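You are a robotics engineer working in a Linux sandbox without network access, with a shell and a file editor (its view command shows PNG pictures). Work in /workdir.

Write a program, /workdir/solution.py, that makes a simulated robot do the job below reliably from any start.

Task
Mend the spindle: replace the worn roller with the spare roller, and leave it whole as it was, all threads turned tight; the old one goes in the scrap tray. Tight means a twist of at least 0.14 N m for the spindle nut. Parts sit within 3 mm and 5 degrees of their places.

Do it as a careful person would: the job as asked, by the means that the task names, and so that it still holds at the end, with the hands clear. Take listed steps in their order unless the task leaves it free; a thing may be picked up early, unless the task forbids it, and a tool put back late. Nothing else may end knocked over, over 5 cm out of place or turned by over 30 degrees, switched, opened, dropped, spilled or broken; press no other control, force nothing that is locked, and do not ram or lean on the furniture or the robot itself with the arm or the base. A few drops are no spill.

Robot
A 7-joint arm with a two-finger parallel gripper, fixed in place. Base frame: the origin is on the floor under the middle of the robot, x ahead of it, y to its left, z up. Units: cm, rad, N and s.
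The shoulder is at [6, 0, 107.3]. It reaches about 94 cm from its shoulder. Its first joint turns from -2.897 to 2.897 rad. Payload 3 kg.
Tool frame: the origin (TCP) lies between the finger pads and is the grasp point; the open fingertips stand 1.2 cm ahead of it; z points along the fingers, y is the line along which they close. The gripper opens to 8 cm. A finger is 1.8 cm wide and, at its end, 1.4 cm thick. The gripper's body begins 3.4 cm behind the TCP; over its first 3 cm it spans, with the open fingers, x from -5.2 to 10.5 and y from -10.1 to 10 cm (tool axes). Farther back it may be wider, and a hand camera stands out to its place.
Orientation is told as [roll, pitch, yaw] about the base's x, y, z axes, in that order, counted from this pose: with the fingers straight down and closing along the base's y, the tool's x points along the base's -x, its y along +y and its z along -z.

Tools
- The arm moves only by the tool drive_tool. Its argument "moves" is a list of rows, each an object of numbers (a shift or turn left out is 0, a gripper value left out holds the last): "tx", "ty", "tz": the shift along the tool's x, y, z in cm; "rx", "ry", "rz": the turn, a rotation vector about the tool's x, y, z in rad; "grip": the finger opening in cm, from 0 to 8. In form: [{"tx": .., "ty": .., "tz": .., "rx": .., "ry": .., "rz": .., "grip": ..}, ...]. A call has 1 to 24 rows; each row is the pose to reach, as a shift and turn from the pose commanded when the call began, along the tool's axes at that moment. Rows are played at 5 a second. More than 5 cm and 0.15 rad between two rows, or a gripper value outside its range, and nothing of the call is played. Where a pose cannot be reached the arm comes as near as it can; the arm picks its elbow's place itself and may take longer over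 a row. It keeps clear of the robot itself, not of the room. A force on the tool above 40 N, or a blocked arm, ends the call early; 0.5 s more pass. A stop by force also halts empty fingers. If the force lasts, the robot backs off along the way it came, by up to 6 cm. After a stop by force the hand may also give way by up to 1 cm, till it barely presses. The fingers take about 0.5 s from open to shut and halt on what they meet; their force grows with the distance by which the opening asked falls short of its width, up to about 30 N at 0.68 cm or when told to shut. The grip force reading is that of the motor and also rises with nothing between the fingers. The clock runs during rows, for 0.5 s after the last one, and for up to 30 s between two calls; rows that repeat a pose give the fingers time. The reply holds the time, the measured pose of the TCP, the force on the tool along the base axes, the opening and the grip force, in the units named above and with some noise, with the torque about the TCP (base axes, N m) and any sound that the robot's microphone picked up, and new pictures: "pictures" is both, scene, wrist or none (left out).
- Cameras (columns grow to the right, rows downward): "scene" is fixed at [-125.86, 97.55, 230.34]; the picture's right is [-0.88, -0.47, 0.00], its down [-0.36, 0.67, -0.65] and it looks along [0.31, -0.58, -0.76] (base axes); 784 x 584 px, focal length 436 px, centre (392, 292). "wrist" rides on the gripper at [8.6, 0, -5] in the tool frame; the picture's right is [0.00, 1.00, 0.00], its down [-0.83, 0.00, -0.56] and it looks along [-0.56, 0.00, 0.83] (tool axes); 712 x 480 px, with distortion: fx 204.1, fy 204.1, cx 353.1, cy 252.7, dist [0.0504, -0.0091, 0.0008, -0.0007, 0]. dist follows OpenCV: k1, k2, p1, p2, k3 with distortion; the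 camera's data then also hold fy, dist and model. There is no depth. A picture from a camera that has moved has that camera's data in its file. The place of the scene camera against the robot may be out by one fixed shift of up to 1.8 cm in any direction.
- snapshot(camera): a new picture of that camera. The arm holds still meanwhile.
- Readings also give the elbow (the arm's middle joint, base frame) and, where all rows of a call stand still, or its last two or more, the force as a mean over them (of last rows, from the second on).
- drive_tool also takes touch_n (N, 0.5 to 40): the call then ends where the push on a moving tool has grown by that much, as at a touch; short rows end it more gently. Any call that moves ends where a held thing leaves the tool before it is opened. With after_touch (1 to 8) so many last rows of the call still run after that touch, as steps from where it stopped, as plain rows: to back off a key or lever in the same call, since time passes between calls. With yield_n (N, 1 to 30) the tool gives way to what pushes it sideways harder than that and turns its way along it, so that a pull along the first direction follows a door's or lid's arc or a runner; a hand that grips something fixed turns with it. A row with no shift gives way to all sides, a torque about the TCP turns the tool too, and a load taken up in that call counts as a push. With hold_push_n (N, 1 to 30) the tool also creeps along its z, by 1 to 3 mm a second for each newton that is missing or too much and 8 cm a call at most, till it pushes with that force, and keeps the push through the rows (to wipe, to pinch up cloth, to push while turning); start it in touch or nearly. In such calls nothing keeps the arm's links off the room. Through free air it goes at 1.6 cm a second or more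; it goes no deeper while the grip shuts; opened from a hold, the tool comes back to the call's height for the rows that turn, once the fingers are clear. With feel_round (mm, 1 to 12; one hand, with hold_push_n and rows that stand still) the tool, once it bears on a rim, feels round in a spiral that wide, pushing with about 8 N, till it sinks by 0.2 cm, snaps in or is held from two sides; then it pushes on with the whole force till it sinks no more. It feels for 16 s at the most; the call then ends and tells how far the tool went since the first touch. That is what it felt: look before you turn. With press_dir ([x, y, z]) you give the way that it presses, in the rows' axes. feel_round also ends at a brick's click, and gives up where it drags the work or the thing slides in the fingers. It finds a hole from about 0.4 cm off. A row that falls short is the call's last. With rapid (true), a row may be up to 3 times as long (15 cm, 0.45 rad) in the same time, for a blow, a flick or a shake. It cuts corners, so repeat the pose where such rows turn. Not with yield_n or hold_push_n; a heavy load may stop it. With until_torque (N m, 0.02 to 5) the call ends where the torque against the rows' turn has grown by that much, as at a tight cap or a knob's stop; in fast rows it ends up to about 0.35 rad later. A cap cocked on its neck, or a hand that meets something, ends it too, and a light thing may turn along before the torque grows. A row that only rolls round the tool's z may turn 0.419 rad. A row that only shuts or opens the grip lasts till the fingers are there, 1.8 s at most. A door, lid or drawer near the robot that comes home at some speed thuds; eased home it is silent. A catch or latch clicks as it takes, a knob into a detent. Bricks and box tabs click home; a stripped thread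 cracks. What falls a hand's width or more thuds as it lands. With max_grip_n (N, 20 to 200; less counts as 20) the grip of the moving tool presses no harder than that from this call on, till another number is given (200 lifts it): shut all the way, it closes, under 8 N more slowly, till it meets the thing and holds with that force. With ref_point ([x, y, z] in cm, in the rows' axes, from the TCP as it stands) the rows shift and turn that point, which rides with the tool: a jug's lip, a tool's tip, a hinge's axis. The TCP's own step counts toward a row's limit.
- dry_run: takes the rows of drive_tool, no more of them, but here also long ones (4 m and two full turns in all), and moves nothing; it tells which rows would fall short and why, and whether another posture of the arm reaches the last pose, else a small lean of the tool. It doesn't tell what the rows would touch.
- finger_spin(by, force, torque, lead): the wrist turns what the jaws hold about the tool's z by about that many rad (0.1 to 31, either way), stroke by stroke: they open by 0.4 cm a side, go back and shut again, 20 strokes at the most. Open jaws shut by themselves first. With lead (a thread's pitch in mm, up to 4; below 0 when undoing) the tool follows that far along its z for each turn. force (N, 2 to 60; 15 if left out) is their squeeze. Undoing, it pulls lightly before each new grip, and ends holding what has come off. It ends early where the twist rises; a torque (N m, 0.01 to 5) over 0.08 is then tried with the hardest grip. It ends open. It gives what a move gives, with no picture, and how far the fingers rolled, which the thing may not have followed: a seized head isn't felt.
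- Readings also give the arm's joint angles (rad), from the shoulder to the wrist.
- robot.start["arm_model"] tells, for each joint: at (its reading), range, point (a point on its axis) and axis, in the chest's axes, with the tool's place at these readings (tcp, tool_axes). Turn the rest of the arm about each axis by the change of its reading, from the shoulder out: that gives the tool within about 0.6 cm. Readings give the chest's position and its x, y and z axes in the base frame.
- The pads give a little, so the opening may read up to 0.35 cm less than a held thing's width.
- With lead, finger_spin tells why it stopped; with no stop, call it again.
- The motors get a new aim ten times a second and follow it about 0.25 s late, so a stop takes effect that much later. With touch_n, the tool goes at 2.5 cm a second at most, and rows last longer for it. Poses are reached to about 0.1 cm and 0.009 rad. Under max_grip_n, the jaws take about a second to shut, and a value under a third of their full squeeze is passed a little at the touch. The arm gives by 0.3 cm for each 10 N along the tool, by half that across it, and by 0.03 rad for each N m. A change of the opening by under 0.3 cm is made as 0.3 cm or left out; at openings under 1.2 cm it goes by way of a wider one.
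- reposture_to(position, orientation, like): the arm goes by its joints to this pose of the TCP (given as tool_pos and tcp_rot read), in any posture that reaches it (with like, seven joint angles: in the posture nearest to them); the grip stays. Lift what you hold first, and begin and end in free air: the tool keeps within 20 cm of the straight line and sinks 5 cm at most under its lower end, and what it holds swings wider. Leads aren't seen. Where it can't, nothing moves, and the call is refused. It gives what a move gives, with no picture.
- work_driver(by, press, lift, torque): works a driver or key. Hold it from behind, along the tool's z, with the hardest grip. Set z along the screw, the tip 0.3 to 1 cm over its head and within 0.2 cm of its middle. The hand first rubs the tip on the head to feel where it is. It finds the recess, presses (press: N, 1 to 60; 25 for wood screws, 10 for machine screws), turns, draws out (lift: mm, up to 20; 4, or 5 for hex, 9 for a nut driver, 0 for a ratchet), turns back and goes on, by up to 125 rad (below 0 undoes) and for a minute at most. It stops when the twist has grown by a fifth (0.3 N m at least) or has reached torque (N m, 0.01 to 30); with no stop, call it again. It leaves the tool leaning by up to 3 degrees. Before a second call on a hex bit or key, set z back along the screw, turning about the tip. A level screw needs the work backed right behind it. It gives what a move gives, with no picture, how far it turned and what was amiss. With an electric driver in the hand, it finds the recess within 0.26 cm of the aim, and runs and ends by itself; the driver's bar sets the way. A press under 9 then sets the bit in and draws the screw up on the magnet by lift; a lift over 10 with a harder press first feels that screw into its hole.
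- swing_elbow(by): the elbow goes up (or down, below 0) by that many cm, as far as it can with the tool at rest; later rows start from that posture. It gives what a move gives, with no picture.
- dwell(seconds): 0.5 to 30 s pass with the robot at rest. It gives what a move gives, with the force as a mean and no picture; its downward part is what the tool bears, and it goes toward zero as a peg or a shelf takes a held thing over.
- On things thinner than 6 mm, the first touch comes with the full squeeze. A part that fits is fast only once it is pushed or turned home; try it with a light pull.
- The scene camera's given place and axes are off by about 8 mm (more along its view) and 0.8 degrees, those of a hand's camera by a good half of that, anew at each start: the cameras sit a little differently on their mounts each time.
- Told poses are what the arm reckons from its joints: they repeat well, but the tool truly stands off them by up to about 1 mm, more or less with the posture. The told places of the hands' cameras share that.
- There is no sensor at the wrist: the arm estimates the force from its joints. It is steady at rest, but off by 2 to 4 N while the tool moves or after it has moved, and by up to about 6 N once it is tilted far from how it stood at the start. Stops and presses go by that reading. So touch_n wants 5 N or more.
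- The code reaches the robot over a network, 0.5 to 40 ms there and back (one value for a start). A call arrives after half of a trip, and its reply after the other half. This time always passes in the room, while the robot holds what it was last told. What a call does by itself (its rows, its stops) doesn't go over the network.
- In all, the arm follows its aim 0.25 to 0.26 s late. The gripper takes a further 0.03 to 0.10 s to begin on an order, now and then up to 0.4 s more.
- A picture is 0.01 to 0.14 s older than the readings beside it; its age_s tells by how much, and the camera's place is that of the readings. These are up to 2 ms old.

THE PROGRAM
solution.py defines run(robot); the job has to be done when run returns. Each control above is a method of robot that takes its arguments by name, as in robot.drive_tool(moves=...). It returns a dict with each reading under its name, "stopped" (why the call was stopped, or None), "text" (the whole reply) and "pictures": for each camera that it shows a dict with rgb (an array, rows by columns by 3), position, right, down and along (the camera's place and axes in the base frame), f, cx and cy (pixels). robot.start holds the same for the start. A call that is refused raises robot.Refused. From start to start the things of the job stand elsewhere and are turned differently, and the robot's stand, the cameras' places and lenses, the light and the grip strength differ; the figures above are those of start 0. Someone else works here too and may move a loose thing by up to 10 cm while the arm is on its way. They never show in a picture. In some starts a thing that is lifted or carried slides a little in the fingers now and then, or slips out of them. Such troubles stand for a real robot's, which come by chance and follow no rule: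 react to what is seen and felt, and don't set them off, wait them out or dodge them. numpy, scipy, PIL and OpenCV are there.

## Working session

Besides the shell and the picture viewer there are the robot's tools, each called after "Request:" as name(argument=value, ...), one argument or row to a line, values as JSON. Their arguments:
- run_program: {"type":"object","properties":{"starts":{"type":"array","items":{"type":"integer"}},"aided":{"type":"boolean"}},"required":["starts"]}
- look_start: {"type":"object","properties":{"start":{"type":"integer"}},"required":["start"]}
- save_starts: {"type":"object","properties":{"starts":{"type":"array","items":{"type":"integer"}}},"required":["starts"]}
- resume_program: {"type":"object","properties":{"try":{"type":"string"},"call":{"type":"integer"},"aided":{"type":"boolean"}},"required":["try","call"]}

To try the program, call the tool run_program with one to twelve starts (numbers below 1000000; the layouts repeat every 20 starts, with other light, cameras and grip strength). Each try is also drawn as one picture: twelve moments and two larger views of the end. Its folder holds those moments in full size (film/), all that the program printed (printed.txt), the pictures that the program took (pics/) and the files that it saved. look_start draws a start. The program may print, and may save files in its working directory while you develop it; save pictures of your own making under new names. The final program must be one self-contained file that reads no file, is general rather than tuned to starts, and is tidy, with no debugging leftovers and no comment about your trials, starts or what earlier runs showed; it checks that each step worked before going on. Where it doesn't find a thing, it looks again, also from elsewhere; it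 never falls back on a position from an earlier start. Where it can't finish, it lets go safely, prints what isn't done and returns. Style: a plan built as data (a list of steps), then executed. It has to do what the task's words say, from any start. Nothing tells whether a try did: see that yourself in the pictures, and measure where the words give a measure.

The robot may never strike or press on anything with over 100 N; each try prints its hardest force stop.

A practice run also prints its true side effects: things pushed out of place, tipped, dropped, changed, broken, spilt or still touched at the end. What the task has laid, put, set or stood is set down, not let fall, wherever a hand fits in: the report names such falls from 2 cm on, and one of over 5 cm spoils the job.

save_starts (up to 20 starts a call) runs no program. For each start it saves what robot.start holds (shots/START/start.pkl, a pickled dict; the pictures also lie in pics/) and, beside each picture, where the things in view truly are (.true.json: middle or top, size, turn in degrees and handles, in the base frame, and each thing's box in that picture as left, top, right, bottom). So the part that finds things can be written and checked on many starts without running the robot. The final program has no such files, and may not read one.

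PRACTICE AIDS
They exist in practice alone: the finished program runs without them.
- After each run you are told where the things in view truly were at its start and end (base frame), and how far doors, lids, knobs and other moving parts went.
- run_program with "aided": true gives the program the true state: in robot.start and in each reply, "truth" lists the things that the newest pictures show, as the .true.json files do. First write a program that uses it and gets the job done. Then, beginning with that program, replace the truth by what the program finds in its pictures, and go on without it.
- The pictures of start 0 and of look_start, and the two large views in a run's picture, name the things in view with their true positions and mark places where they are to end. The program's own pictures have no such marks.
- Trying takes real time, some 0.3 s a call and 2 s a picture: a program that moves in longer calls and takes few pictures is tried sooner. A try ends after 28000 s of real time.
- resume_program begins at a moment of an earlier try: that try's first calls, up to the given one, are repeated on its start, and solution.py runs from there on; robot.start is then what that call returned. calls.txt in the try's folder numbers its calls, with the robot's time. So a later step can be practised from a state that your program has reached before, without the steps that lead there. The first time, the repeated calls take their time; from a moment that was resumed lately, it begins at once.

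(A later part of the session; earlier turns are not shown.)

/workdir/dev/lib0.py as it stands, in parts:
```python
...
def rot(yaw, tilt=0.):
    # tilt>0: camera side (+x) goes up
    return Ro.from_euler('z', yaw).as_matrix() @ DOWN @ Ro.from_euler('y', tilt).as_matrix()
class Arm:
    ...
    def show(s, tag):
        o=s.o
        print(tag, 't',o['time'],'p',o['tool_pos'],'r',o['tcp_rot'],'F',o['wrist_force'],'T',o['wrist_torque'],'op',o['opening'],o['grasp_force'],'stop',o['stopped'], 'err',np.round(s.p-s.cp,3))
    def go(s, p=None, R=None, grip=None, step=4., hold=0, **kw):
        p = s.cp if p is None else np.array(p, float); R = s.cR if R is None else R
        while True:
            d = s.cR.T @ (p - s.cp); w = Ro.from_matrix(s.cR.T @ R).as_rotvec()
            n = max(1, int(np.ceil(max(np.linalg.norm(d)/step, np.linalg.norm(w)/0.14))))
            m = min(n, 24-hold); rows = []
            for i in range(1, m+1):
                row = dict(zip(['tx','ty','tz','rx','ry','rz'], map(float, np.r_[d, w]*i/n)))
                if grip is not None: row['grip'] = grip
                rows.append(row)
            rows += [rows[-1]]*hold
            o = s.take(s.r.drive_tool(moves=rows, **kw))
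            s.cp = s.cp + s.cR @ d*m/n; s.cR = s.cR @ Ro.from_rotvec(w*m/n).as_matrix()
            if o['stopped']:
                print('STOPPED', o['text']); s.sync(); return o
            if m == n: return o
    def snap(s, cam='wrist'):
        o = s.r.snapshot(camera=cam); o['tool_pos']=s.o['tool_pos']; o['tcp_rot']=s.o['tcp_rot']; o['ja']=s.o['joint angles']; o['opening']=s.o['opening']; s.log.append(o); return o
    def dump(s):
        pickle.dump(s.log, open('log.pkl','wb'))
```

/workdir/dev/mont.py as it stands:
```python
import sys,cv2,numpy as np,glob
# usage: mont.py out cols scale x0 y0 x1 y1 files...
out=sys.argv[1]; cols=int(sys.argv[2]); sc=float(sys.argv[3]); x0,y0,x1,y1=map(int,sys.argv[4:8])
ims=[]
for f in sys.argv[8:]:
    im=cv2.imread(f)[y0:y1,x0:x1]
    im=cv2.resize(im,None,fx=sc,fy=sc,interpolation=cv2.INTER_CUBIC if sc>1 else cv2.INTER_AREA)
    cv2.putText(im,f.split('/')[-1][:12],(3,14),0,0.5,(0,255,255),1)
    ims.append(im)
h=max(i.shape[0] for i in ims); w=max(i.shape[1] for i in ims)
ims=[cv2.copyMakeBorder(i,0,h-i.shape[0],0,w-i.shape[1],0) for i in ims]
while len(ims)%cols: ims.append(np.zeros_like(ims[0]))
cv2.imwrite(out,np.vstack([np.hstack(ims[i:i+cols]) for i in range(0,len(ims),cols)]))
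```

View /tmp/m.png

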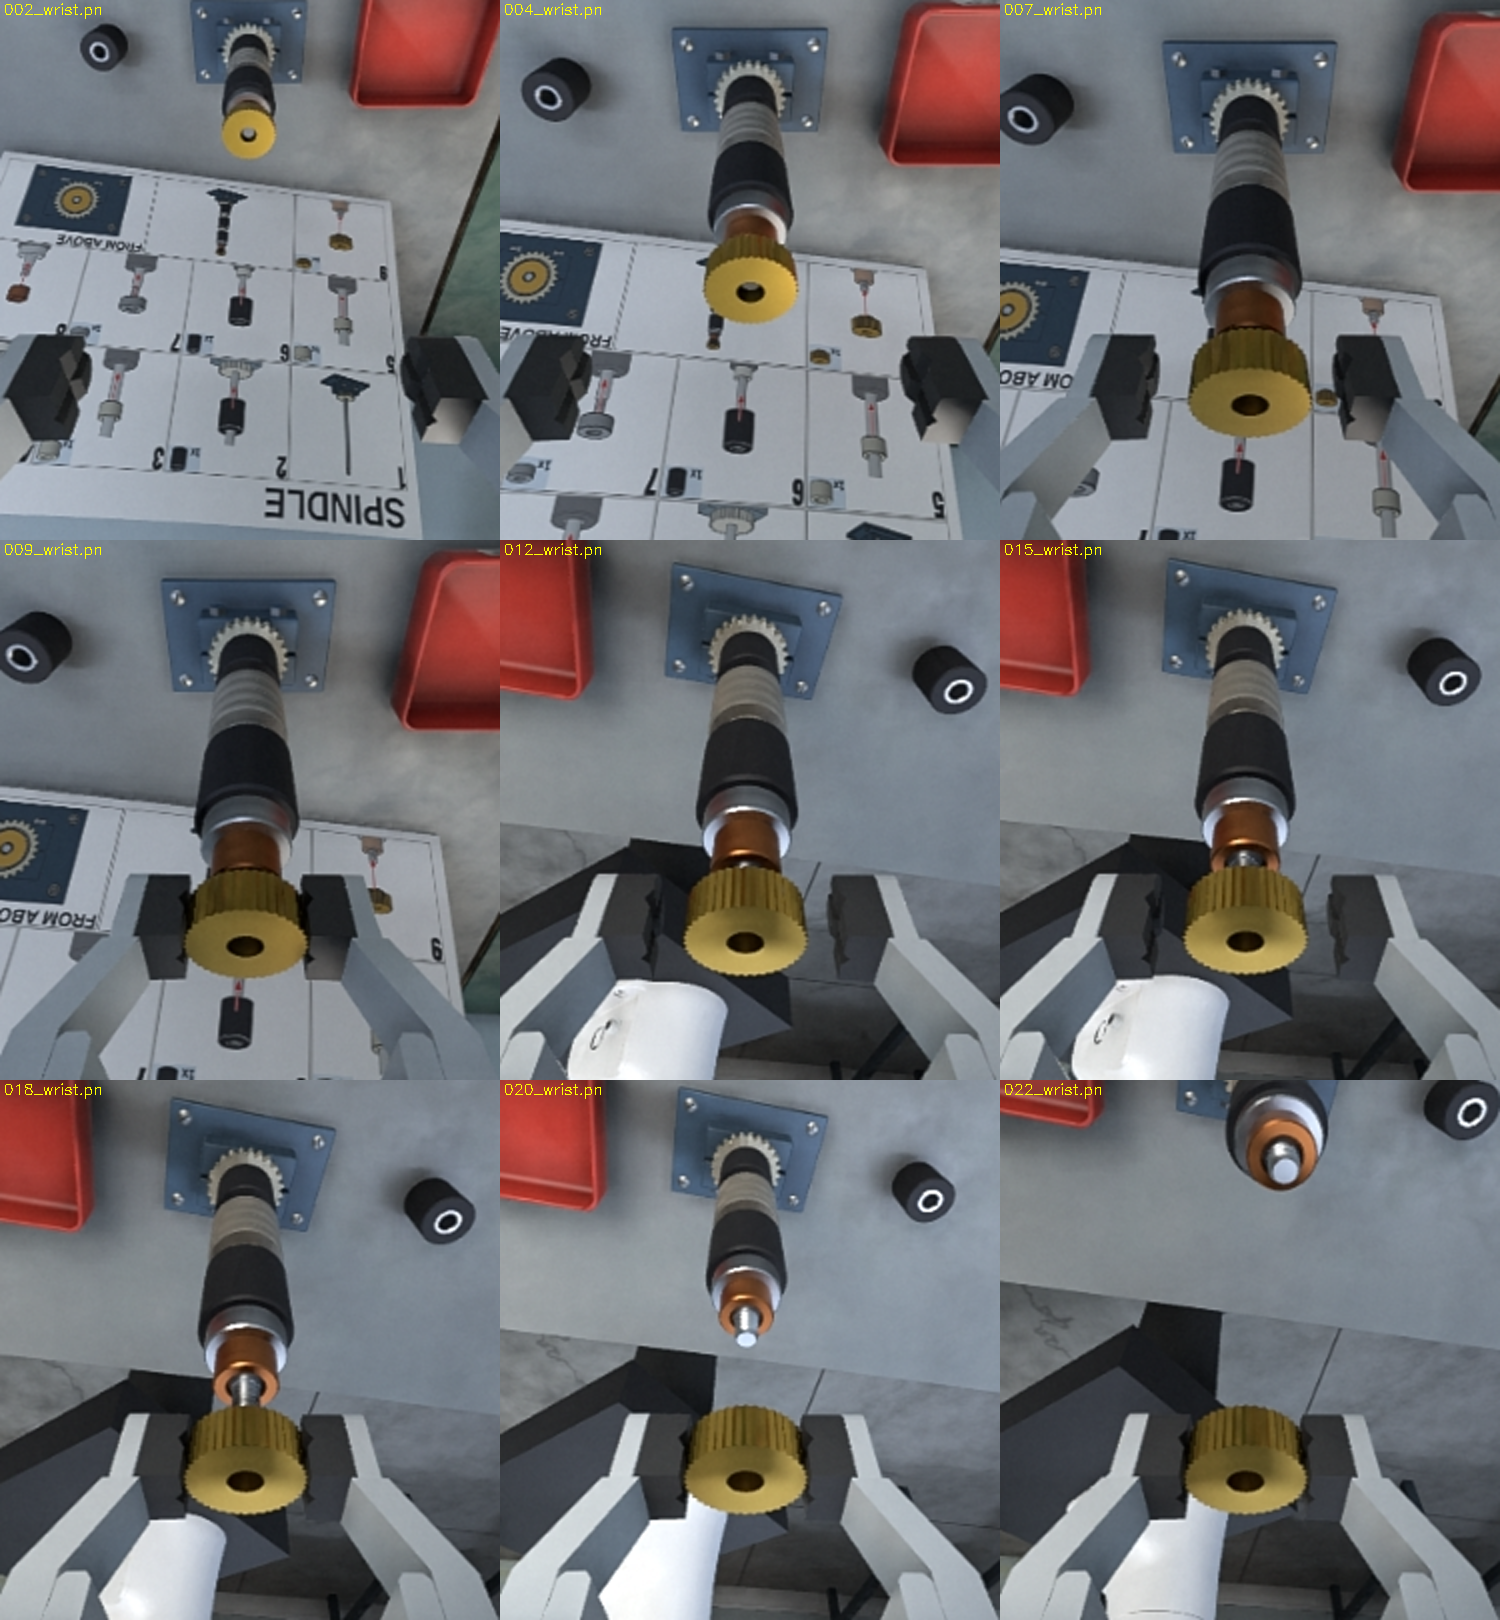

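View /workdir/runs/003_start0/film.png

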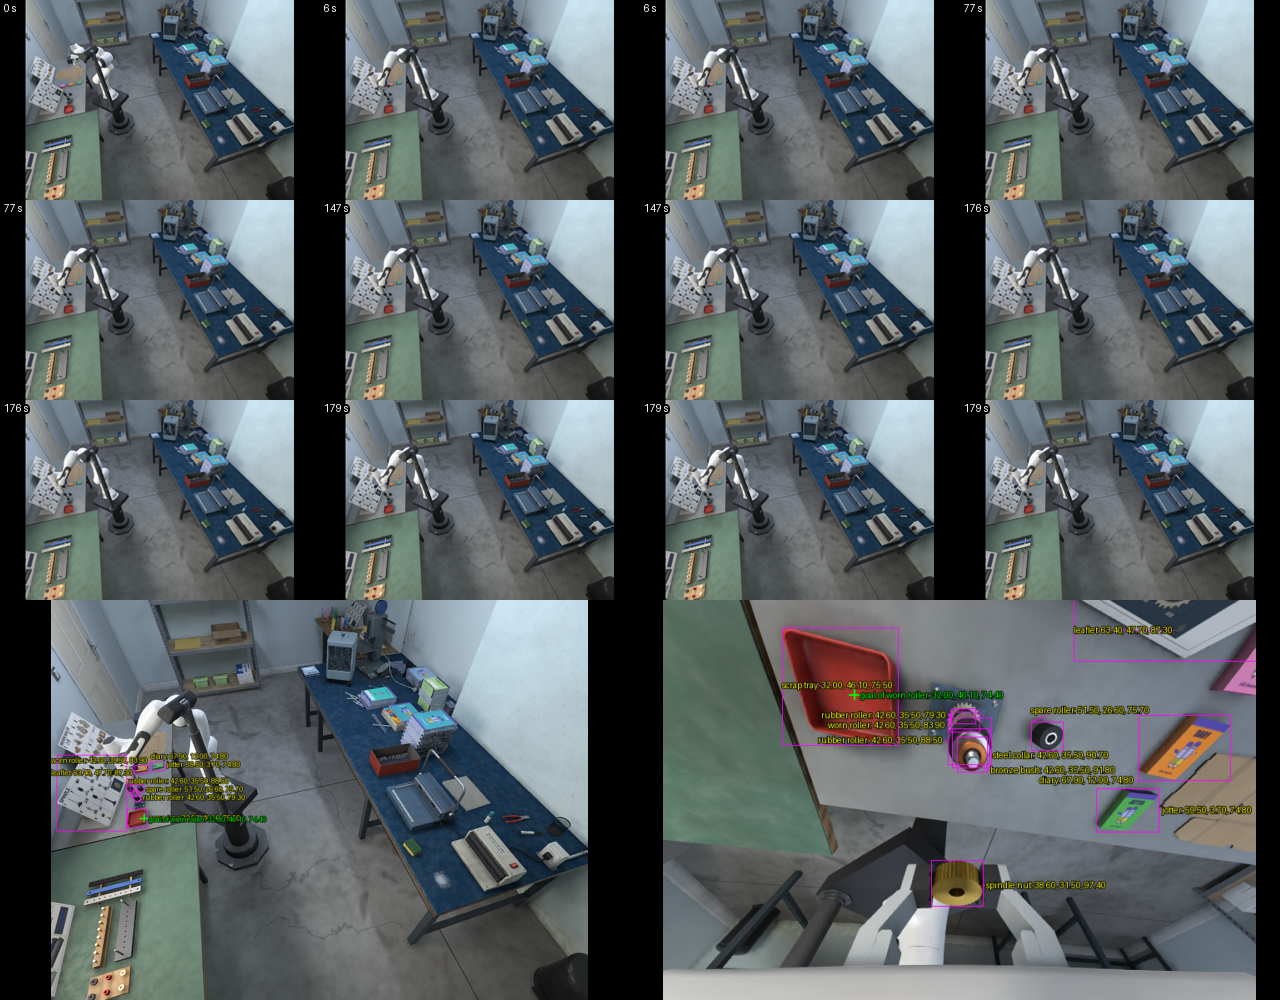

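```bash
cd /workdir; cat > dev/ortho.py <<'EOF'
import pickle,json,cv2,numpy as np
def proj(c,P):
    d=P-c['position']; x=d@c['right']; y=d@c['down']; z=d@c['along']
    zz=np.maximum(z,1e-3); x=x/zz;y=y/zz
    k=c.get('dist',np.zeros(5)); r2=x*x+y*y; f=1+k[0]*r2+k[1]*r2*r2
    u=(x*f+2*k[2]*x*y+k[3]*(r2+2*x*x))*c['f']+c['cx']; v=(y*f+k[2]*(r2+2*y*y)+2*k[3]*x*y)*c['f']+c['cy']
    bad=(z<1)|(r2>5)
    return np.where(bad,-99,u),np.where(bad,-99,v)
def ortho(c,o,yaw,z=74,ext=(-45,45,-25,35),s=6):
    X,Y=np.meshgrid(np.arange(ext[0],ext[1],1/s),np.arange(ext[3],ext[2],-1/s))
    cs,sn=np.cos(yaw),np.sin(yaw)
    P=np.stack([o[0]+cs*X-sn*Y,o[1]+sn*X+cs*Y,0*X+z],-1)
    u,v=proj(c,P)
    im=cv2.remap(c['rgb'][:,:,::-1].copy(),u.astype('f'),v.astype('f'),cv2.INTER_LINEAR)
    for x in range(-40,50,10):
        for y in range(-20,40,10):
            cv2.drawMarker(im,(int((x-ext[0])*s),int((ext[3]-y)*s)),(0,255,255) if x or y else (0,0,255),0,6)
    return im
if __name__=='__main__':
    ims=[]
    for s in [0,1,5,7,10,13,14,17,18]:
        d=pickle.load(open(f'shots/{s}/start.pkl','rb'))
        T={t['name']:t for c in ['scene','wrist'] for t in json.load(open(f'shots/{s}/pics/000_{c}.true.json'))['things']}
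        w=T['worn roller']
        ims.append(ortho(d['pictures']['wrist'],w['centre'],np.radians(w['yaw'])))
    cv2.imwrite('/tmp/o.png',np.vstack([np.hstack(ims[i:i+3]) for i in (0,3,6)]))
    for s in range(20):
        T={t['name']:t for c in ['scene','wrist'] for t in json.load(open(f'shots/{s}/pics/000_{c}.true.json'))['things']}
        w=T['worn roller']; y=np.radians(w['yaw']); M=np.array([[np.cos(y),np.sin(y)],[-np.sin(y),np.cos(y)]]); o=np.array(w['centre'][:2])
        f=lambda p:np.round(M@(np.array(p[:2])-o),1)
        print(s,'shoulder',f([6,0]),'dist',round(np.hypot(*f([6,0])),1),'spare',f(T['spare roller']['centre']),'tray',f(T['scrap tray'].get('top',T['scrap tray'].get('centre'))),T['scrap tray']['yaw']-w['yaw'])
EOF
python3 dev/ortho.py
```

```text
0 shoulder [ -0.8 -51. ] dist 51.0 spare [12.6 -0. ] tray [-15.   0.] 0.0
1 shoulder [ 34.2 -46. ] dist 57.3 spare [26.7  0.4] tray [-15.  -0.] 0.0
2 shoulder [  6.  -70.2] dist 70.5 spare [10.5  5.5] tray [ -0.9 -10.8] -162.0
3 shoulder [-15.8 -66. ] dist 67.9 spare [-11.9  -1.4] tray [16.2  4. ] -100.0
4 shoulder [-10.7 -71. ] dist 71.8 spare [-1.8  7.8] tray [-15.   0.] 0.0
5 shoulder [ 24.3 -66. ] dist 70.3 spare [14.7  0.7] tray [-15.   0.] 0.0
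6 shoulder [-14.  -70.2] dist 71.6 spare [-11.    1.2] tray [16.7  2.3] 154.0
7 shoulder [ -9.3 -76. ] dist 76.6 spare [ 1.8 -8.7] tray [-15.   0.] 0.0
8 shoulder [ -9.3 -70.9] dist 71.5 spare [ 17.6 -16.2] tray [-15.   0.] 0.0
9 shoulder [-14.  -70.2] dist 71.6 spare [-9.3  0.7] tray [  1.8 -10.3] -88.0
10 shoulder [ 19.2 -61. ] dist 64.0 spare [18.7  2. ] tray [-15.  -0.] 0.0
11 shoulder [ 24.3 -55.9] dist 61.0 spare [-11.2   8.8] tray [-15.  -0.] 0.0
12 shoulder [ -0.  -64.2] dist 64.2 spare [14.9 -9.5] tray [10.   5.6] 123.0
13 shoulder [ 50.  -54.2] dist 73.7 spare [14.  -9.8] tray [-15.   0.] 0.0
14 shoulder [ -0.8 -66. ] dist 66.0 spare [ -7.6 -14.8] tray [-15.   0.] 0.0
15 shoulder [ -5.  -69.2] dist 69.4 spare [22.7  1.4] tray [-15.   0.] 0.0
16 shoulder [  9.2 -75.9] dist 76.5 spare [ 14.6 -10.7] tray [-15.1   0.1] 0.0
17 shoulder [ 34.3 -66. ] dist 74.4 spare [ 10.  -14.1] tray [-15.  -0.] 0.0
18 shoulder [-19.  -65.2] dist 67.9 spare [9.7 1.3] tray [  4.3 -11.9] 79.0
19 shoulder [  4.2 -65.9] dist 66.0 spare [18.  -1.7] tray [-15.   0.] 0.0
```

View /tmp/o.png

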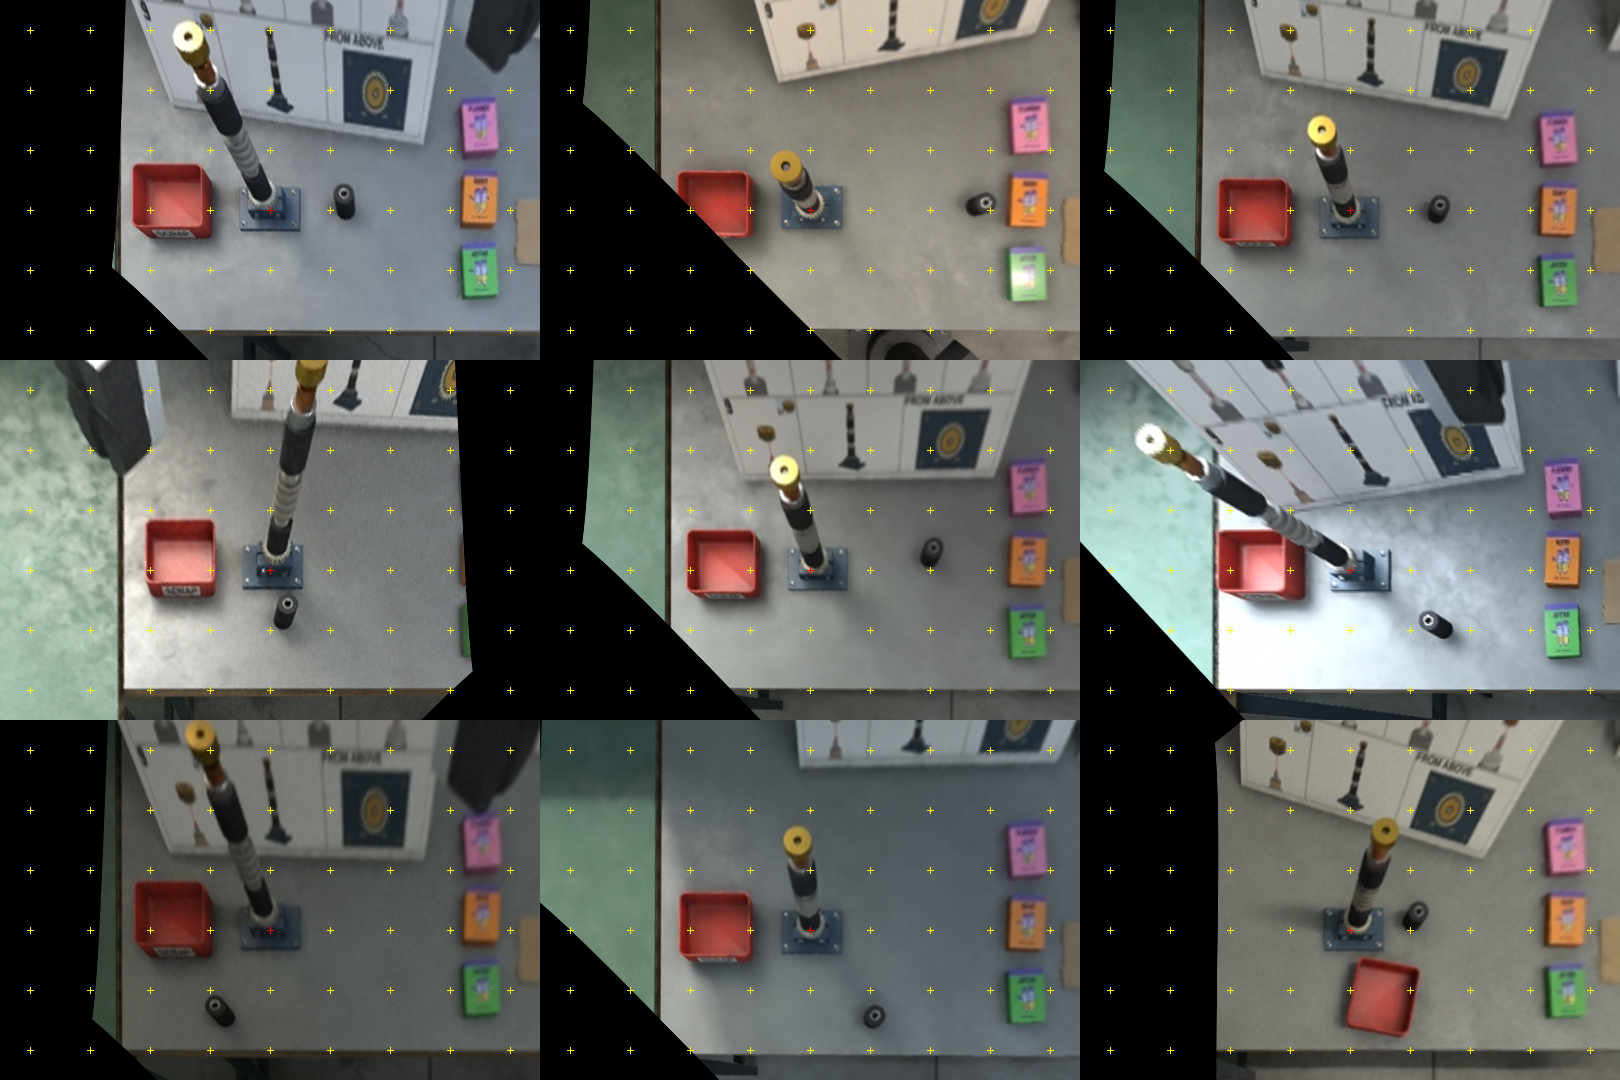

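```bash
cd /workdir; cat > dev/e2.py <<'EOF'
def run(robot):
    a = Arm(robot)
    n = np.array([42.6,35.5,0]); yaw = np.pi/4
    ex=np.array([.7071,-.7071,0]); ey=np.array([.7071,.7071,0]); ez=np.array([0,0,1.])
    W=lambda x,y,z: n+x*ex+y*ey+z*ez
    R = rot(yaw)
    a.go(W(0,-5,99), rot(-0.7)); a.go(W(0,-5,99), R)
    def park(x,y,z):
        a.go(W(x,y,99)); a.go(W(x,y,z+1)); 
        a.go(W(x,y,z-0.5), step=0.3, touch_n=5); a.show('down'); a.snap()
        a.go(grip=5,hold=1); a.go(W(x,y,79)); a.snap(); a.go(W(x,y,99))
    def fine(p):
        a.go(p, step=1.5)
        for i in range(2):
            a.go(a.cp+(p-a.p)); a.show('fine')
    park(-8,-11,75.25)
    for name,z,x,zp in [('bush',92.5,0,75.3),('collar',91.5,8,75.3),('roller',90.4,16,77.6)]:
        a.go(W(0,0,99)); a.snap(); fine(W(0,0,z)); a.go(grip=0,hold=2); a.show(name); a.snap()
        a.go(W(0,0,99),step=1); a.show('up'); a.snap()
        park(x,-11,zp)
    a.go(W(0,0,99),grip=8); a.snap()
    for x in [0,1.5,2,2.5,3,3.5,4,5,-1.5,-2,-2.5,-3,-3.5,-4,-5,-6,-7,-8,-9,-10,-11,-12]:
        a.go(W(0,-x,92)); a.go(W(0,-x,85 if abs(x)>2.8 else 87.5), step=0.4, touch_n=5); 
        print('PROBE shaft at tool x',-x,'z',a.p[2],a.o['wrist_force'], a.o['stopped'])
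        a.go(W(0,-x,92))
    a.go(W(0,0,99))
    a.dump()
EOF
sed -i "s/print('STOPPED', o\['text'\]); //" dev/lib0.py
cat dev/lib0.py dev/e2.py > solution.py; tail -3 runs/003_start0/calls.txt
```

```text
17 178.9 s drive_tool
18 178.9 s snapshot
19 178.9 s snapshot
```

Request:
resume_program(
  try="003_start0",
  call=17,
  aided=true,
)

```text
start 0: the program ran to its end; ended at 388 s after 137 calls; force stops 0; side effects: none; picture: runs/004_start0/film.png
truly, at the start (base frame, cm): rubber roller middle [42.6, 35.5, 79.3], turned -45.0 degrees; nylon spacer middle [42.6, 35.5, 81.6], turned -45.0 degrees; spare roller middle [51.5, 26.6, 75.7], turned -125.0 degrees; nylon spacer middle [42.6, 35.5, 86.2], turned -45.0 degrees; rubber roller middle [42.6, 35.5, 88.5], turned -45.0 degrees; steel collar middle [42.6, 35.5, 90.7], turned -45.0 degrees; bronze bush middle [42.6, 35.5, 91.8], turned -45.0 degrees; spindle nut middle [42.6, 35.5, 93.1], turned -45.0 degrees; worn roller middle [42.6, 35.5, 83.9], turned -45.0 degrees; scrap tray top [32.0, 46.1, 74.4], turned -45.0 degrees; jotter middle [59.5, 3.7, 74.8], turned -42.0 degrees
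truly, at the end (base frame, cm): rubber roller middle [42.6, 35.5, 79.3], turned -45.0 degrees; spare roller middle [51.5, 26.6, 75.7], turned -125.0 degrees; rubber roller middle [42.6, 35.5, 88.5], turned -45.0 degrees; steel collar middle [42.6, 35.5, 90.7], turned -45.0 degrees; bronze bush middle [42.6, 35.5, 91.8], turned -45.0 degrees; spindle nut middle [42.6, 55.0, 74.7], turned -98.0 degrees; worn roller middle [42.6, 35.5, 83.9], turned -45.0 degrees; scrap tray top [32.0, 46.1, 74.4], turned -45.0 degrees
.1 stop None err [-22.56 -40.06  79.38]
collar t 219.2 p [36.39, 19.74, 108.95] r [0.002, -0.009, -1.016] F [-1.8, 0.1, 1.0] T [-0.01, -0.25, 0.08] op 0.0 23.1 stop None err [-22.55 -40.06  79.38]
up t 230.4 p [24.61, 32.05, 148.2] r [0.002, -0.004, -1.021] F [-0.5, -0.2, 0.5] T [0.18, -0.04, -0.13] op 0.0 23.5 stop None err [-17.99  -3.45  49.2 ]
down t 235.2 p [12.1, 37.29, 123.99] r [0.002, -0.004, -1.021] F [-0.6, 0.4, 0.5] T [-0.04, -0.1, 0.03] op 0.0 23.8 stop None err [-28.379  15.225  49.19 ]
fine t 244.9 p [23.93, 16.17, 96.8] r [0.002, -0.002, -1.021] F [-1.2, 0.1, 0.6] T [0.01, -0.11, -0.07] op 5.03 0.1 stop None err [-36.6  -22.71  55.56]
fine t 245.7 p [23.95, 16.18, 96.79] r [0.002, -0.003, -1.021] F [-1.2, 0.1, 0.6] T [0.01, -0.11, -0.07] op 5.03 0.1 stop None err [-55.25 -42.03  61.95]
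roller t 246.9 p [23.95, 16.18, 96.74] r [0.002, -0.003, -1.021] F [-1.2, 0.2, 1.1] T [0.03, -0.11, -0.04] op 0.0 23.1 stop None err [-55.25 -42.03  61.9 ]
up t 260.4 p [14.14, 45.18, 142.32] r [0.002, -0.003, -1.021] F [-0.2, 0.7, 1.2] T [0.18, 0.04, 0.0] op 0.0 23.3 stop None err [-28.46   9.68  43.32]
down t 263.5 p [-3.35, 46.15, 140.53] r [0.003, 0.006, -1.024] F [-0.3, -0.3, 0.6] T [0.02, -0.08, 0.02] op 0.0 23.6 stop None err [-49.486  29.742  63.43 ]
PROBE shaft at tool x 0 z 130.78 [0.4, -0.1, 0.9] None
PROBE shaft at tool x -1.5 z 130.77 [0.0, 0.1, 0.0] None
PROBE shaft at tool x -2 z 130.73 [-0.8, 0.0, 1.5] None
PROBE shaft at tool x -2.5 z 130.8 [0.0, -0.6, 0.8] None
PROBE shaft at tool x -3 z 128.24 [0.1, -0.5, 1.0] None
PROBE shaft at tool x -3.5 z 128.23 [0.4, 0.2, 2.2] None
PROBE shaft at tool x -4 z 128.25 [-0.8, -0.1, 1.3] None
PROBE shaft at tool x -5 z 128.26 [-1.2, -0.3, 1.1] None
PROBE shaft at tool x 1.5 z 130.7 [0.6, 1.1, 1.0] None
PROBE shaft at tool x 2 z 130.76 [-1.5, 0.3, 0.9] None
PROBE shaft at tool x 2.5 z 130.69 [0.1, 0.1, 1.2] None
PROBE shaft at tool x 3 z 128.19 [-1.1, 0.1, 1.4] None
PROBE shaft at tool x 3.5 z 128.2 [0.0, 0.6, 0.7] None
PROBE shaft at tool x 4 z 128.22 [-0.7, -1.1, 2.1] None
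PROBE shaft at tool x 5 z 128.21 [0.0, -0.5, 0.9] None
PROBE shaft at tool x 6 z 128.2 [0.4, 0.8, 0.0] None
PROBE shaft at tool x 7 z 128.21 [-0.9, -0.4, 0.4] None
PROBE shaft at tool x 8 z 128.25 [-1.1, 0.8, 1.7] None
PROBE shaft at tool x 9 z 128.2 [0.1, -0.5, 0.6] None
PROBE shaft at tool x 10 z 128.19 [0.6, 0.5, 1.4] None
PROBE shaft at tool x 11 z 128.21 [-0.4, 0.3, 1.1] None
PROBE shaft at tool x 12 z 128.13 [-0.2, 0.3, 2.7] None
```

```bash
cd /workdir; head -c 1500 runs/004_start0/printed.txt; python3 - <<'EOF'
import pickle
L=pickle.load(open('runs/004_start0/log.pkl','rb'))
for o in L[:5]:
    print({k:v for k,v in o.items() if k not in('pictures','truth','arm_model','text')}); print(o['text'][-400:]); print()
EOF
```

```text
down t 186.7 p [41.54, 41.49, 91.68] r [0.002, -0.007, -0.967] F [0.2, 0.6, 1.3] T [0.03, 0.06, 0.03] op 2.73 29.9 stop None err [12.375  8.111 16.93 ]
fine t 193.7 p [40.89, 27.98, 108.55] r [0.003, -0.008, -0.991] F [-0.5, 0.2, 0.9] T [0.04, -0.06, -0.03] op 5.03 0.0 stop None err [ -3.56 -14.99  32.6 ]
fine t 194.3 p [40.91, 27.92, 108.06] r [0.003, -0.007, -0.991] F [-0.4, -0.2, 0.6] T [0.15, 0.01, -0.09] op 5.03 0.0 stop None err [ -5.25 -22.57  48.16]
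bush t 195.8 p [40.92, 27.92, 108.06] r [0.003, -0.008, -0.991] F [-0.3, -0.2, 0.6] T [0.15, 0.01, -0.09] op 0.0 23.5 stop None err [ -5.24 -22.57  48.16]
up t 204.9 p [28.1, 34.24, 143.44] r [0.002, -0.007, -0.998] F [0.3, 0.0, -0.2] T [0.06, -0.15, -0.13] op 0.0 23.5 stop None err [-14.5   -1.26  44.44]
down t 209.0 p [26.68, 36.02, 119.07] r [0.002, -0.005, -0.998] F [-0.7, 0.3, 2.8] T [0.1, -0.15, -0.02] op 0.0 23.5 stop None err [-8.142  8.298 44.27 ]
fine t 217.2 p [36.33, 19.81, 109.11] r [0.002, -0.009, -1.005] F [-2.0, -0.6, 0.6] T [0.19, -0.24, 0.02] op 4.95 0.1 stop None err [-16.34 -24.3   61.93]
fine t 217.9 p [36.38, 19.74, 108.95] r [0.002, -0.009, -1.016] F [-1.8, 0.1, 1.0] T [-0.01, -0.24, 0.07] op 4.95 0.1 stop None err [-22.56 -40.06  79.38]
collar t 219.2 p [36.39, 19.74, 108.95] r [0.002, -0.009, -1.016] F [-1.8, 0.1, 1.0] T [-0.01, -0.25, 0.08] op 0.0 23.1 stop None err [-22.55 -40.06  79.38]
up t 230.4 p [24.61, 32.05, 148.2] r [0.002, -0.004, -1.021] F [-0.5, -0.2, 0.5] T [0.18, -0.04, -0.13] op 0.0{'stopped': None, 'time': 178.9, 'tool_pos': [38.58, 31.56, 97.98], 'tcp_rot': [0.009, -0.004, -2.18], 'wrist_force': [0.2, 0.1, 0.5], 'wrist_torque': [0.28, -0.07, -0.08], 'opening': 2.73, 'grasp_force': 30.2, 'joint angles': [0.236, -0.173, 0.538, 2.498, 0.112, 0.799, -3.416], 'elbow': [6.51, 4.5, 139.59], "joints allow a turn about the tool's z of": [6.109, -0.175], 'chest position': [-0.01, -0.01, 107.31], 'chest axes': [[1.0, 0.0, 0.0], [0.0, 1.0, 0.0], [0.0, 0.0, 1.0]]}
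58, 31.56, 97.98]
tcp_rot: [0.009, -0.004, -2.18]
wrist_force: [0.2, 0.1, 0.5]
wrist_torque: [0.28, -0.07, -0.08]
opening: 2.73
grasp_force: 30.2
joint angles: [0.236, -0.173, 0.538, 2.498, 0.112, 0.799, -3.416]
elbow: [6.51, 4.5, 139.59]
joints allow a turn about the tool's z of: [6.109, -0.175]
chest position: [-0.01, -0.01, 107.31]
chest axes: [[1.0, 0.0, 0.0], [0.0, 1.0, 0.0], [0.0, 0.0, 1.0]]

{'stopped': None, 'time': 182.3, 'tool_pos': [38.82, 31.95, 98.79], 'tcp_rot': [0.004, 0.0, -0.96], 'wrist_force': [-0.6, 0.2, -0.2], 'wrist_torque': [0.02, -0.09, -0.06], 'opening': 2.73, 'grasp_force': 29.9, 'joint angles': [2.48, -1.717, -1.23, 2.349, -1.436, 1.913, -3.639], 'elbow': [35.8, -13.3, 105.43], 'out of reach, approached as far as the arm can': 'row 10 (row 10: joint 2, 7 at its end (1 is at the shoulder); short by 0.1 cm and 0.122 rad)', "joints allow a turn about the tool's z of": [5.76, 0.0], 'chest position': [-0.01, -0.01, 107.31], 'chest axes': [[1.0, 0.0, 0.0], [0.0, 1.0, 0.0], [0.0, 0.0, 1.0]]}
: 29.9
joint angles: [2.48, -1.717, -1.23, 2.349, -1.436, 1.913, -3.639]
elbow: [35.8, -13.3, 105.43]
out of reach, approached as far as the arm can: row 10 (row 10: joint 2, 7 at its end (1 is at the shoulder); short by 0.1 cm and 0.122 rad)
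joints allow a turn about the tool's z of: [5.76, 0.0]
chest position: [-0.01, -0.01, 107.31]
chest axes: [[1.0, 0.0, 0.0], [0.0, 1.0, 0.0], [0.0, 0.0, 1.0]]

{'stopped': None, 'time': 183.0, 'tool_pos': [38.8, 32.01, 98.85], 'tcp_rot': [0.002, -0.009, -0.951], 'wrist_force': [-1.2, 0.4, 0.1], 'wrist_torque': [0.01, -0.02, -0.13], 'opening': 2.73, 'grasp_force': 29.8, 'joint angles': [2.485, -1.709, -1.229, 2.346, -1.435, 1.916, -3.644], 'elbow': [35.8, -13.19, 105.7], 'out of reach, approached as far as the arm can': 'row 1 (row 1: joint 2, 7 at its end (1 is at the shoulder); short by 0.1 cm and 0.14 rad)', "joints allow a turn about the tool's z of": [5.76, 0.0], 'chest position': [-0.01, -0.01, 107.31], 'chest axes': [[1.0, 0.0, 0.0], [0.0, 1.0, 0.0], [0.0, 0.0, 1.0]]}
e: 29.8
joint angles: [2.485, -1.709, -1.229, 2.346, -1.435, 1.916, -3.644]
elbow: [35.8, -13.19, 105.7]
out of reach, approached as far as the arm can: row 1 (row 1: joint 2, 7 at its end (1 is at the shoulder); short by 0.1 cm and 0.14 rad)
joints allow a turn about the tool's z of: [5.76, 0.0]
chest position: [-0.01, -0.01, 107.31]
chest axes: [[1.0, 0.0, 0.0], [0.0, 1.0, 0.0], [0.0, 0.0, 1.0]]

{'stopped': None, 'time': 184.1, 'tool_pos': [41.77, 41.59, 98.84], 'tcp_rot': [-0.006, -0.005, -0.96], 'wrist_force': [0.0, -0.4, 0.7], 'wrist_torque': [0.28, -0.24, -0.13], 'opening': 2.73, 'grasp_force': 29.6, 'joint angles': [2.8, -1.721, -1.223, 2.046, -1.546, 1.955, -3.643], 'elbow': [38.4, -3.28, 105.4], "joints allow a turn about the tool's z of": [5.76, 0.0], 'chest position': [-0.01, 0.0, 107.31], 'chest axes': [[1.0, 0.0, 0.0], [0.0, 1.0, -0.0001], [0.0, 0.0001, 1.0]]}
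41.59, 98.84]
tcp_rot: [-0.006, -0.005, -0.96]
wrist_force: [0.0, -0.4, 0.7]
wrist_torque: [0.28, -0.24, -0.13]
opening: 2.73
grasp_force: 29.6
joint angles: [2.8, -1.721, -1.223, 2.046, -1.546, 1.955, -3.643]
elbow: [38.4, -3.28, 105.4]
joints allow a turn about the tool's z of: [5.76, 0.0]
chest position: [-0.01, 0.0, 107.31]
chest axes: [[1.0, 0.0, 0.0], [0.0, 1.0, -0.0001], [0.0, 0.0001, 1.0]]

{'stopped': None, 'time': 185.0, 'tool_pos': [41.58, 41.56, 93.12], 'tcp_rot': [0.003, -0.009, -0.969], 'wrist_force': [-0.5, -0.1, 1.2], 'wrist_torque': [0.19, -0.08, 0.05], 'opening': 2.73, 'grasp_force': 29.8, 'joint angles': [2.738, -1.724, -1.358, 2.101, -1.606, 1.836, -3.637], 'elbow': [38.11, -4.88, 104.21], 'out of reach, approached as far as the arm can': 'row 2 (row 2: joint 2, 7 at its end (1 is at the shoulder); short by 1.9 cm and 0.017 rad)', "joints allow a turn about the tool's z of": [5.585, 0.0], 'chest position': [-0.02, -0.01, 107.31], 'chest axes': [[1.0, 0.0, 0.0001], [0.0, 1.0, 0.0], [-0.0001, 0.0, 1.0]]}
int angles: [2.738, -1.724, -1.358, 2.101, -1.606, 1.836, -3.637]
elbow: [38.11, -4.88, 104.21]
out of reach, approached as far as the arm can: row 2 (row 2: joint 2, 7 at its end (1 is at the shoulder); short by 1.9 cm and 0.017 rad)
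joints allow a turn about the tool's z of: [5.585, 0.0]
chest position: [-0.02, -0.01, 107.31]
chest axes: [[1.0, 0.0, 0.0001], [0.0, 1.0, 0.0], [-0.0001, 0.0, 1.0]]
```

```bash
cd /workdir; python3 - <<'EOF'
s=open('dev/lib0.py').read()
s=s.replace("""            if o['stopped']:""","""            if 'out of reach' in o['text']: s.dump(); raise RuntimeError(o['text'])
            if o['stopped']:""")
open('dev/lib0.py','w').write(s)
s=open('dev/e2.py').read()
s=s.replace("rot(-0.7)","rot(2.4)")
open('dev/e2.py','w').write(s)
EOF
cat dev/lib0.py dev/e2.py > solution.py
```

```text
(no output)
```

Request:
resume_program(
  try="003_start0",
  call=17,
  aided=true,
)

```text
start 0: the program ran to its end; ended at 348 s after 130 calls; force stops 2, the hardest at 40 N; side effects: none; picture: runs/005_start0/film.png
truly, at the start (base frame, cm): rubber roller middle [42.6, 35.5, 79.3], turned -45.0 degrees; nylon spacer middle [42.6, 35.5, 81.6], turned -45.0 degrees; spare roller middle [51.5, 26.6, 75.7], turned -125.0 degrees; nylon spacer middle [42.6, 35.5, 86.2], turned -45.0 degrees; rubber roller middle [42.6, 35.5, 88.5], turned -45.0 degrees; steel collar middle [42.6, 35.5, 90.7], turned -45.0 degrees; bronze bush middle [42.6, 35.5, 91.8], turned -45.0 degrees; spindle nut middle [42.6, 35.5, 93.1], turned -45.0 degrees; worn roller middle [42.6, 35.5, 83.9], turned -45.0 degrees; scrap tray top [32.0, 46.1, 74.4], turned -45.0 degrees; jotter middle [59.5, 3.7, 74.8], turned -42.0 degrees
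truly, at the end (base frame, cm): rubber roller middle [42.6, 35.5, 79.3], turned -45.0 degrees; spare roller middle [51.5, 26.6, 75.7], turned -125.0 degrees; nylon spacer middle [42.6, 35.5, 86.2], turned -45.0 degrees; rubber roller middle [46.1, 16.4, 75.7], turned -45.0 degrees; steel collar middle [40.4, 22.0, 74.5], turned -45.0 degrees; bronze bush middle [34.8, 27.7, 74.6], turned -45.0 degrees; spindle nut middle [29.2, 33.3, 74.7], turned 135.0 degrees; worn roller middle [42.6, 35.5, 83.9], turned -45.0 degrees; scrap tray top [32.0, 46.1, 74.4], turned -45.0 degrees; scrap tray middle [32.0, 46.1, 75.5], turned -45.0 degrees; leaflet middle [63.4, 47.7, 87.3], turned -53.0 degrees; diary middle [67.9, 12.0, 74.8], turned -47.0 degrees; jotter middle [59.5, 3.7, 74.8], turned -42.0 degrees; planner middle [76.2, 20.4, 74.8], turned -41.0 degrees
truly, parts that move: brown mailer left inner wall turns from 90 (shut) to 0 (open) degrees: 0 at the start, 0 to 0 on the way, 0 at the end; brown mailer left wall top turns from 90 (shut) to 0 (open) degrees: 0 at the start, 0 to 0 on the way, 0 at the end; brown mailer left outer wall turns from 90 (shut) to 0 (open) degrees: -0 at the start, -0 to -0 on the way, -0 at the end; brown mailer left front ear turns from 90 (shut) to 0 (open) degrees: -0 at the start, -0 to -0 on the way, -0 at the end
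was asked; the commanded pose now lies on the row's line, as far along as the tool got
PROBE shaft at tool x -5 z 88.96 [0.0, 0.3, -0.4] stopped in row 10: the force on the tool changed by as much as was asked; the commanded pose now lies on the row's line, as far along as the tool got
PROBE shaft at tool x 1.5 z 90.01 [-1.0, 0.4, 1.2] stopped in row 7: the force on the tool changed by as much as was asked; the commanded pose now lies on the row's line, as far along as the tool got
PROBE shaft at tool x 2 z 89.77 [0.2, 1.2, 3.0] stopped in row 8: the force on the tool changed by as much as was asked; the commanded pose now lies on the row's line, as far along as the tool got
PROBE shaft at tool x 2.5 z 87.51 [0.6, -0.4, 1.3] None
PROBE shaft at tool x 3 z 85.03 [-1.4, 0.2, 1.9] None
PROBE shaft at tool x 3.5 z 85.04 [0.6, 0.6, 1.4] None
PROBE shaft at tool x 4 z 85.13 [-1.1, 0.6, 1.5] stopped in row 18: the force on the tool changed by as much as was asked; the commanded pose now lies on the row's line, as far along as the tool got
PROBE shaft at tool x 5 z 85.54 [0.0, -0.3, -0.3] stopped in row 18: the force on the tool changed by as much as was asked; the commanded pose now lies on the row's line, as far along as the tool got
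PROBE shaft at tool x 6 z 85.9 [-1.0, -0.3, 2.1] stopped in row 18: the force on the tool changed by as much as was asked; the commanded pose now lies on the row's line, as far along as the tool got
PROBE shaft at tool x 7 z 86.33 [-1.6, -0.2, 0.5] stopped in row 16: the force on the tool changed by as much as was asked; the commanded pose now lies on the row's line, as far along as the tool got
PROBE shaft at tool x 8 z 87.66 [-0.8, 0.6, 0.9] stopped in row 13: the force on the tool changed by as much as was asked; the commanded pose now lies on the row's line, as far along as the tool got
PROBE shaft at tool x 9 z 88.4 [0.5, -0.7, 1.8] stopped in row 11: the force on the tool changed by as much as was asked; the commanded pose now lies on the row's line, as far along as the tool got
PROBE shaft at tool x 10 z 88.25 [-0.4, 0.6, 2.1] stopped in row 12: the force on the tool changed by as much as was asked; the commanded pose now lies on the row's line, as far along as the tool got
PROBE shaft at tool x 11 z 86.78 [-0.5, -1.4, 1.4] stopped in row 15: the force on the tool changed by as much as was asked; the commanded pose now lies on the row's line, as far along as the tool got
PROBE shaft at tool x 12 z 84.98 [0.2, -0.3, 0.4] None
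```

```bash
cd /workdir; cut -c1-190 runs/005_start0/printed.txt | head -40
```

```text
down t 189.8 p [29.16, 33.34, 75.25] r [-0.004, 0.0, 0.784] F [-1.1, 0.0, 1.0] T [-0.02, -0.2, 0.02] op 2.73 29.5 stop stopped in row 6: the force on the tool changed by as much as was asked
fine t 198.5 p [42.62, 35.42, 92.44] r [0.003, 0.0, 0.787] F [0.1, 0.3, 0.0] T [0.11, -0.05, -0.07] op 5.03 0.1 stop None err [ 0.06 -0.04 -0.05]
fine t 199.2 p [42.58, 35.55, 92.54] r [0.002, 0.0, 0.787] F [-0.3, 0.2, -0.5] T [0.1, -0.09, -0.11] op 5.03 0.0 stop None err [ 0.04  0.01 -0.01]
bush t 200.5 p [42.58, 35.55, 92.54] r [0.002, 0.0, 0.787] F [-0.1, 0.2, -0.5] T [0.11, -0.08, -0.12] op 1.83 29.5 stop None err [ 0.04  0.01 -0.01]
up t 202.4 p [42.7, 35.53, 98.99] r [0.002, 0.0, 0.787] F [0.1, 0.6, 1.0] T [0.07, 0.15, -0.03] op 1.83 30.4 stop None err [ 0.1   0.03 -0.01]
down t 206.9 p [34.84, 27.72, 75.36] r [-0.002, 0.001, 0.787] F [0.1, -0.2, -0.1] T [0.03, 0.0, 0.12] op 1.83 30.0 stop stopped in row 5: the force on the tool changed by as much as was aske
fine t 215.6 p [42.64, 35.41, 91.43] r [0.0, 0.002, 0.787] F [-0.3, -1.4, 1.8] T [0.17, -0.05, 0.11] op 5.03 0.0 stop None err [ 0.03 -0.07 -0.01]
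fine t 216.3 p [42.6, 35.52, 91.54] r [-0.002, 0.002, 0.785] F [-0.3, -1.2, 1.5] T [0.13, -0.06, 0.01] op 5.03 0.0 stop None err [ 0.03 -0.05  0.03]
collar t 217.6 p [42.6, 35.52, 91.56] r [-0.002, 0.002, 0.785] F [-0.3, -1.2, 1.5] T [0.13, -0.05, 0.02] op 2.5 30.0 stop None err [ 0.03 -0.05  0.05]
up t 219.7 p [42.61, 35.5, 99.04] r [-0.002, 0.002, 0.787] F [-0.4, 0.2, -0.5] T [0.13, -0.14, -0.18] op 2.5 29.4 stop None err [0.01 0.   0.04]
down t 224.5 p [40.41, 22.05, 75.37] r [-0.002, 0.002, 0.787] F [0.1, -0.3, 1.0] T [0.02, -0.01, -0.06] op 2.5 29.8 stop stopped in row 6: the force on the tool changed by as much as was ask
fine t 232.1 p [42.64, 35.47, 90.43] r [-0.002, 0.002, 0.787] F [0.3, 0.7, 0.2] T [-0.03, -0.05, 0.04] op 4.99 0.1 stop None err [ 0.05 -0.03  0.05]
fine t 232.8 p [42.64, 35.48, 90.44] r [-0.002, 0.002, 0.787] F [0.3, 0.7, 0.1] T [-0.03, -0.05, 0.04] op 4.99 0.0 stop None err [ 0.09 -0.05  0.09]
roller t 234.1 p [42.61, 35.52, 90.35] r [-0.002, 0.002, 0.787] F [0.0, 1.0, -0.4] T [-0.04, -0.03, 0.01] op 3.12 29.3 stop None err [ 0.06 -0.01 -0.  ]
up t 236.4 p [42.65, 35.46, 98.99] r [0.0, 0.002, 0.787] F [0.4, 1.2, 0.1] T [-0.07, 0.11, -0.11] op 3.12 29.2 stop None err [ 0.05 -0.04 -0.01]
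down t 241.2 p [46.17, 16.41, 77.56] r [-0.002, 0.004, 0.787] F [-1.0, -0.1, 1.9] T [0.12, -0.21, 0.17] op 3.12 29.5 stop stopped in row 5: the force on the tool changed by as much as was as
PROBE shaft at tool x 0 z 90.06 [-0.6, 0.5, 1.0] stopped in row 7: the force on the tool passed its limit at 40 N (the readings are from after the stop); the commanded pose is now the measur
PROBE shaft at tool x -1.5 z 90.05 [-1.2, -0.7, 2.6] stopped in row 7: the force on the tool changed by as much as was asked; the commanded pose now lies on the row's line, as far along as t
PROBE shaft at tool x -2 z 89.63 [-0.7, -2.9, 3.5] stopped in row 8: the force on the tool passed its limit at 40 N (the readings are from after the stop); the commanded pose is now the meas
PROBE shaft at tool x -2.5 z 87.44 [-0.3, 1.2, 1.5] None
PROBE shaft at tool x -3 z 88.96 [0.0, 1.1, -0.3] stopped in row 10: the force on the tool changed by as much as was asked; the commanded pose now lies on the row's line, as far along as the
PROBE shaft at tool x -3.5 z 88.95 [-0.4, 0.9, 1.2] stopped in row 10: the force on the tool changed by as much as was asked; the commanded pose now lies on the row's line, as far along as t
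PROBE shaft at tool x -4 z 88.95 [0.2, -0.8, 1.5] stopped in row 10: the force on the tool changed by as much as was asked; the commanded pose now lies on the row's line, as far along as the
PROBE shaft at tool x -5 z 88.96 [0.0, 0.3, -0.4] stopped in row 10: the force on the tool changed by as much as was asked; the commanded pose now lies on the row's line, as far along as the
PROBE shaft at tool x 1.5 z 90.01 [-1.0, 0.4, 1.2] stopped in row 7: the force on the tool changed by as much as was asked; the commanded pose now lies on the row's line, as far along as the
PROBE shaft at tool x 2 z 89.77 [0.2, 1.2, 3.0] stopped in row 8: the force on the tool changed by as much as was asked; the commanded pose now lies on the row's line, as far along as the to
PROBE shaft at tool x 2.5 z 87.51 [0.6, -0.4, 1.3] None
PROBE shaft at tool x 3 z 85.03 [-1.4, 0.2, 1.9] None
PROBE shaft at tool x 3.5 z 85.04 [0.6, 0.6, 1.4] None
PROBE shaft at tool x 4 z 85.13 [-1.1, 0.6, 1.5] stopped in row 18: the force on the tool changed by as much as was asked; the commanded pose now lies on the row's line, as far along as the 
PROBE shaft at tool x 5 z 85.54 [0.0, -0.3, -0.3] stopped in row 18: the force on the tool changed by as much as was asked; the commanded pose now lies on the row's line, as far along as the
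PROBE shaft at tool x 6 z 85.9 [-1.0, -0.3, 2.1] stopped in row 18: the force on the tool changed by as much as was asked; the commanded pose now lies on the row's line, as far along as the 
PROBE shaft at tool x 7 z 86.33 [-1.6, -0.2, 0.5] stopped in row 16: the force on the tool changed by as much as was asked; the commanded pose now lies on the row's line, as far along as the
PROBE shaft at tool x 8 z 87.66 [-0.8, 0.6, 0.9] stopped in row 13: the force on the tool changed by as much as was asked; the commanded pose now lies on the row's line, as far along as the 
PROBE shaft at tool x 9 z 88.4 [0.5, -0.7, 1.8] stopped in row 11: the force on the tool changed by as much as was asked; the commanded pose now lies on the row's line, as far along as the t
PROBE shaft at tool x 10 z 88.25 [-0.4, 0.6, 2.1] stopped in row 12: the force on the tool changed by as much as was asked; the commanded pose now lies on the row's line, as far along as the
PROBE shaft at tool x 11 z 86.78 [-0.5, -1.4, 1.4] stopped in row 15: the force on the tool changed by as much as was asked; the commanded pose now lies on the row's line, as far along as th
PROBE shaft at tool x 12 z 84.98 [0.2, -0.3, 0.4] None
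```

```bash
cd /workdir; ls runs/005_start0/pics/*wrist.png | wc -l;  python3 dev/mont.py /tmp/m.png 4 1.7 240 170 470 400 $(ls runs/005_start0/pics/*wrist.png | tail -n 16)
```

```text
18
```

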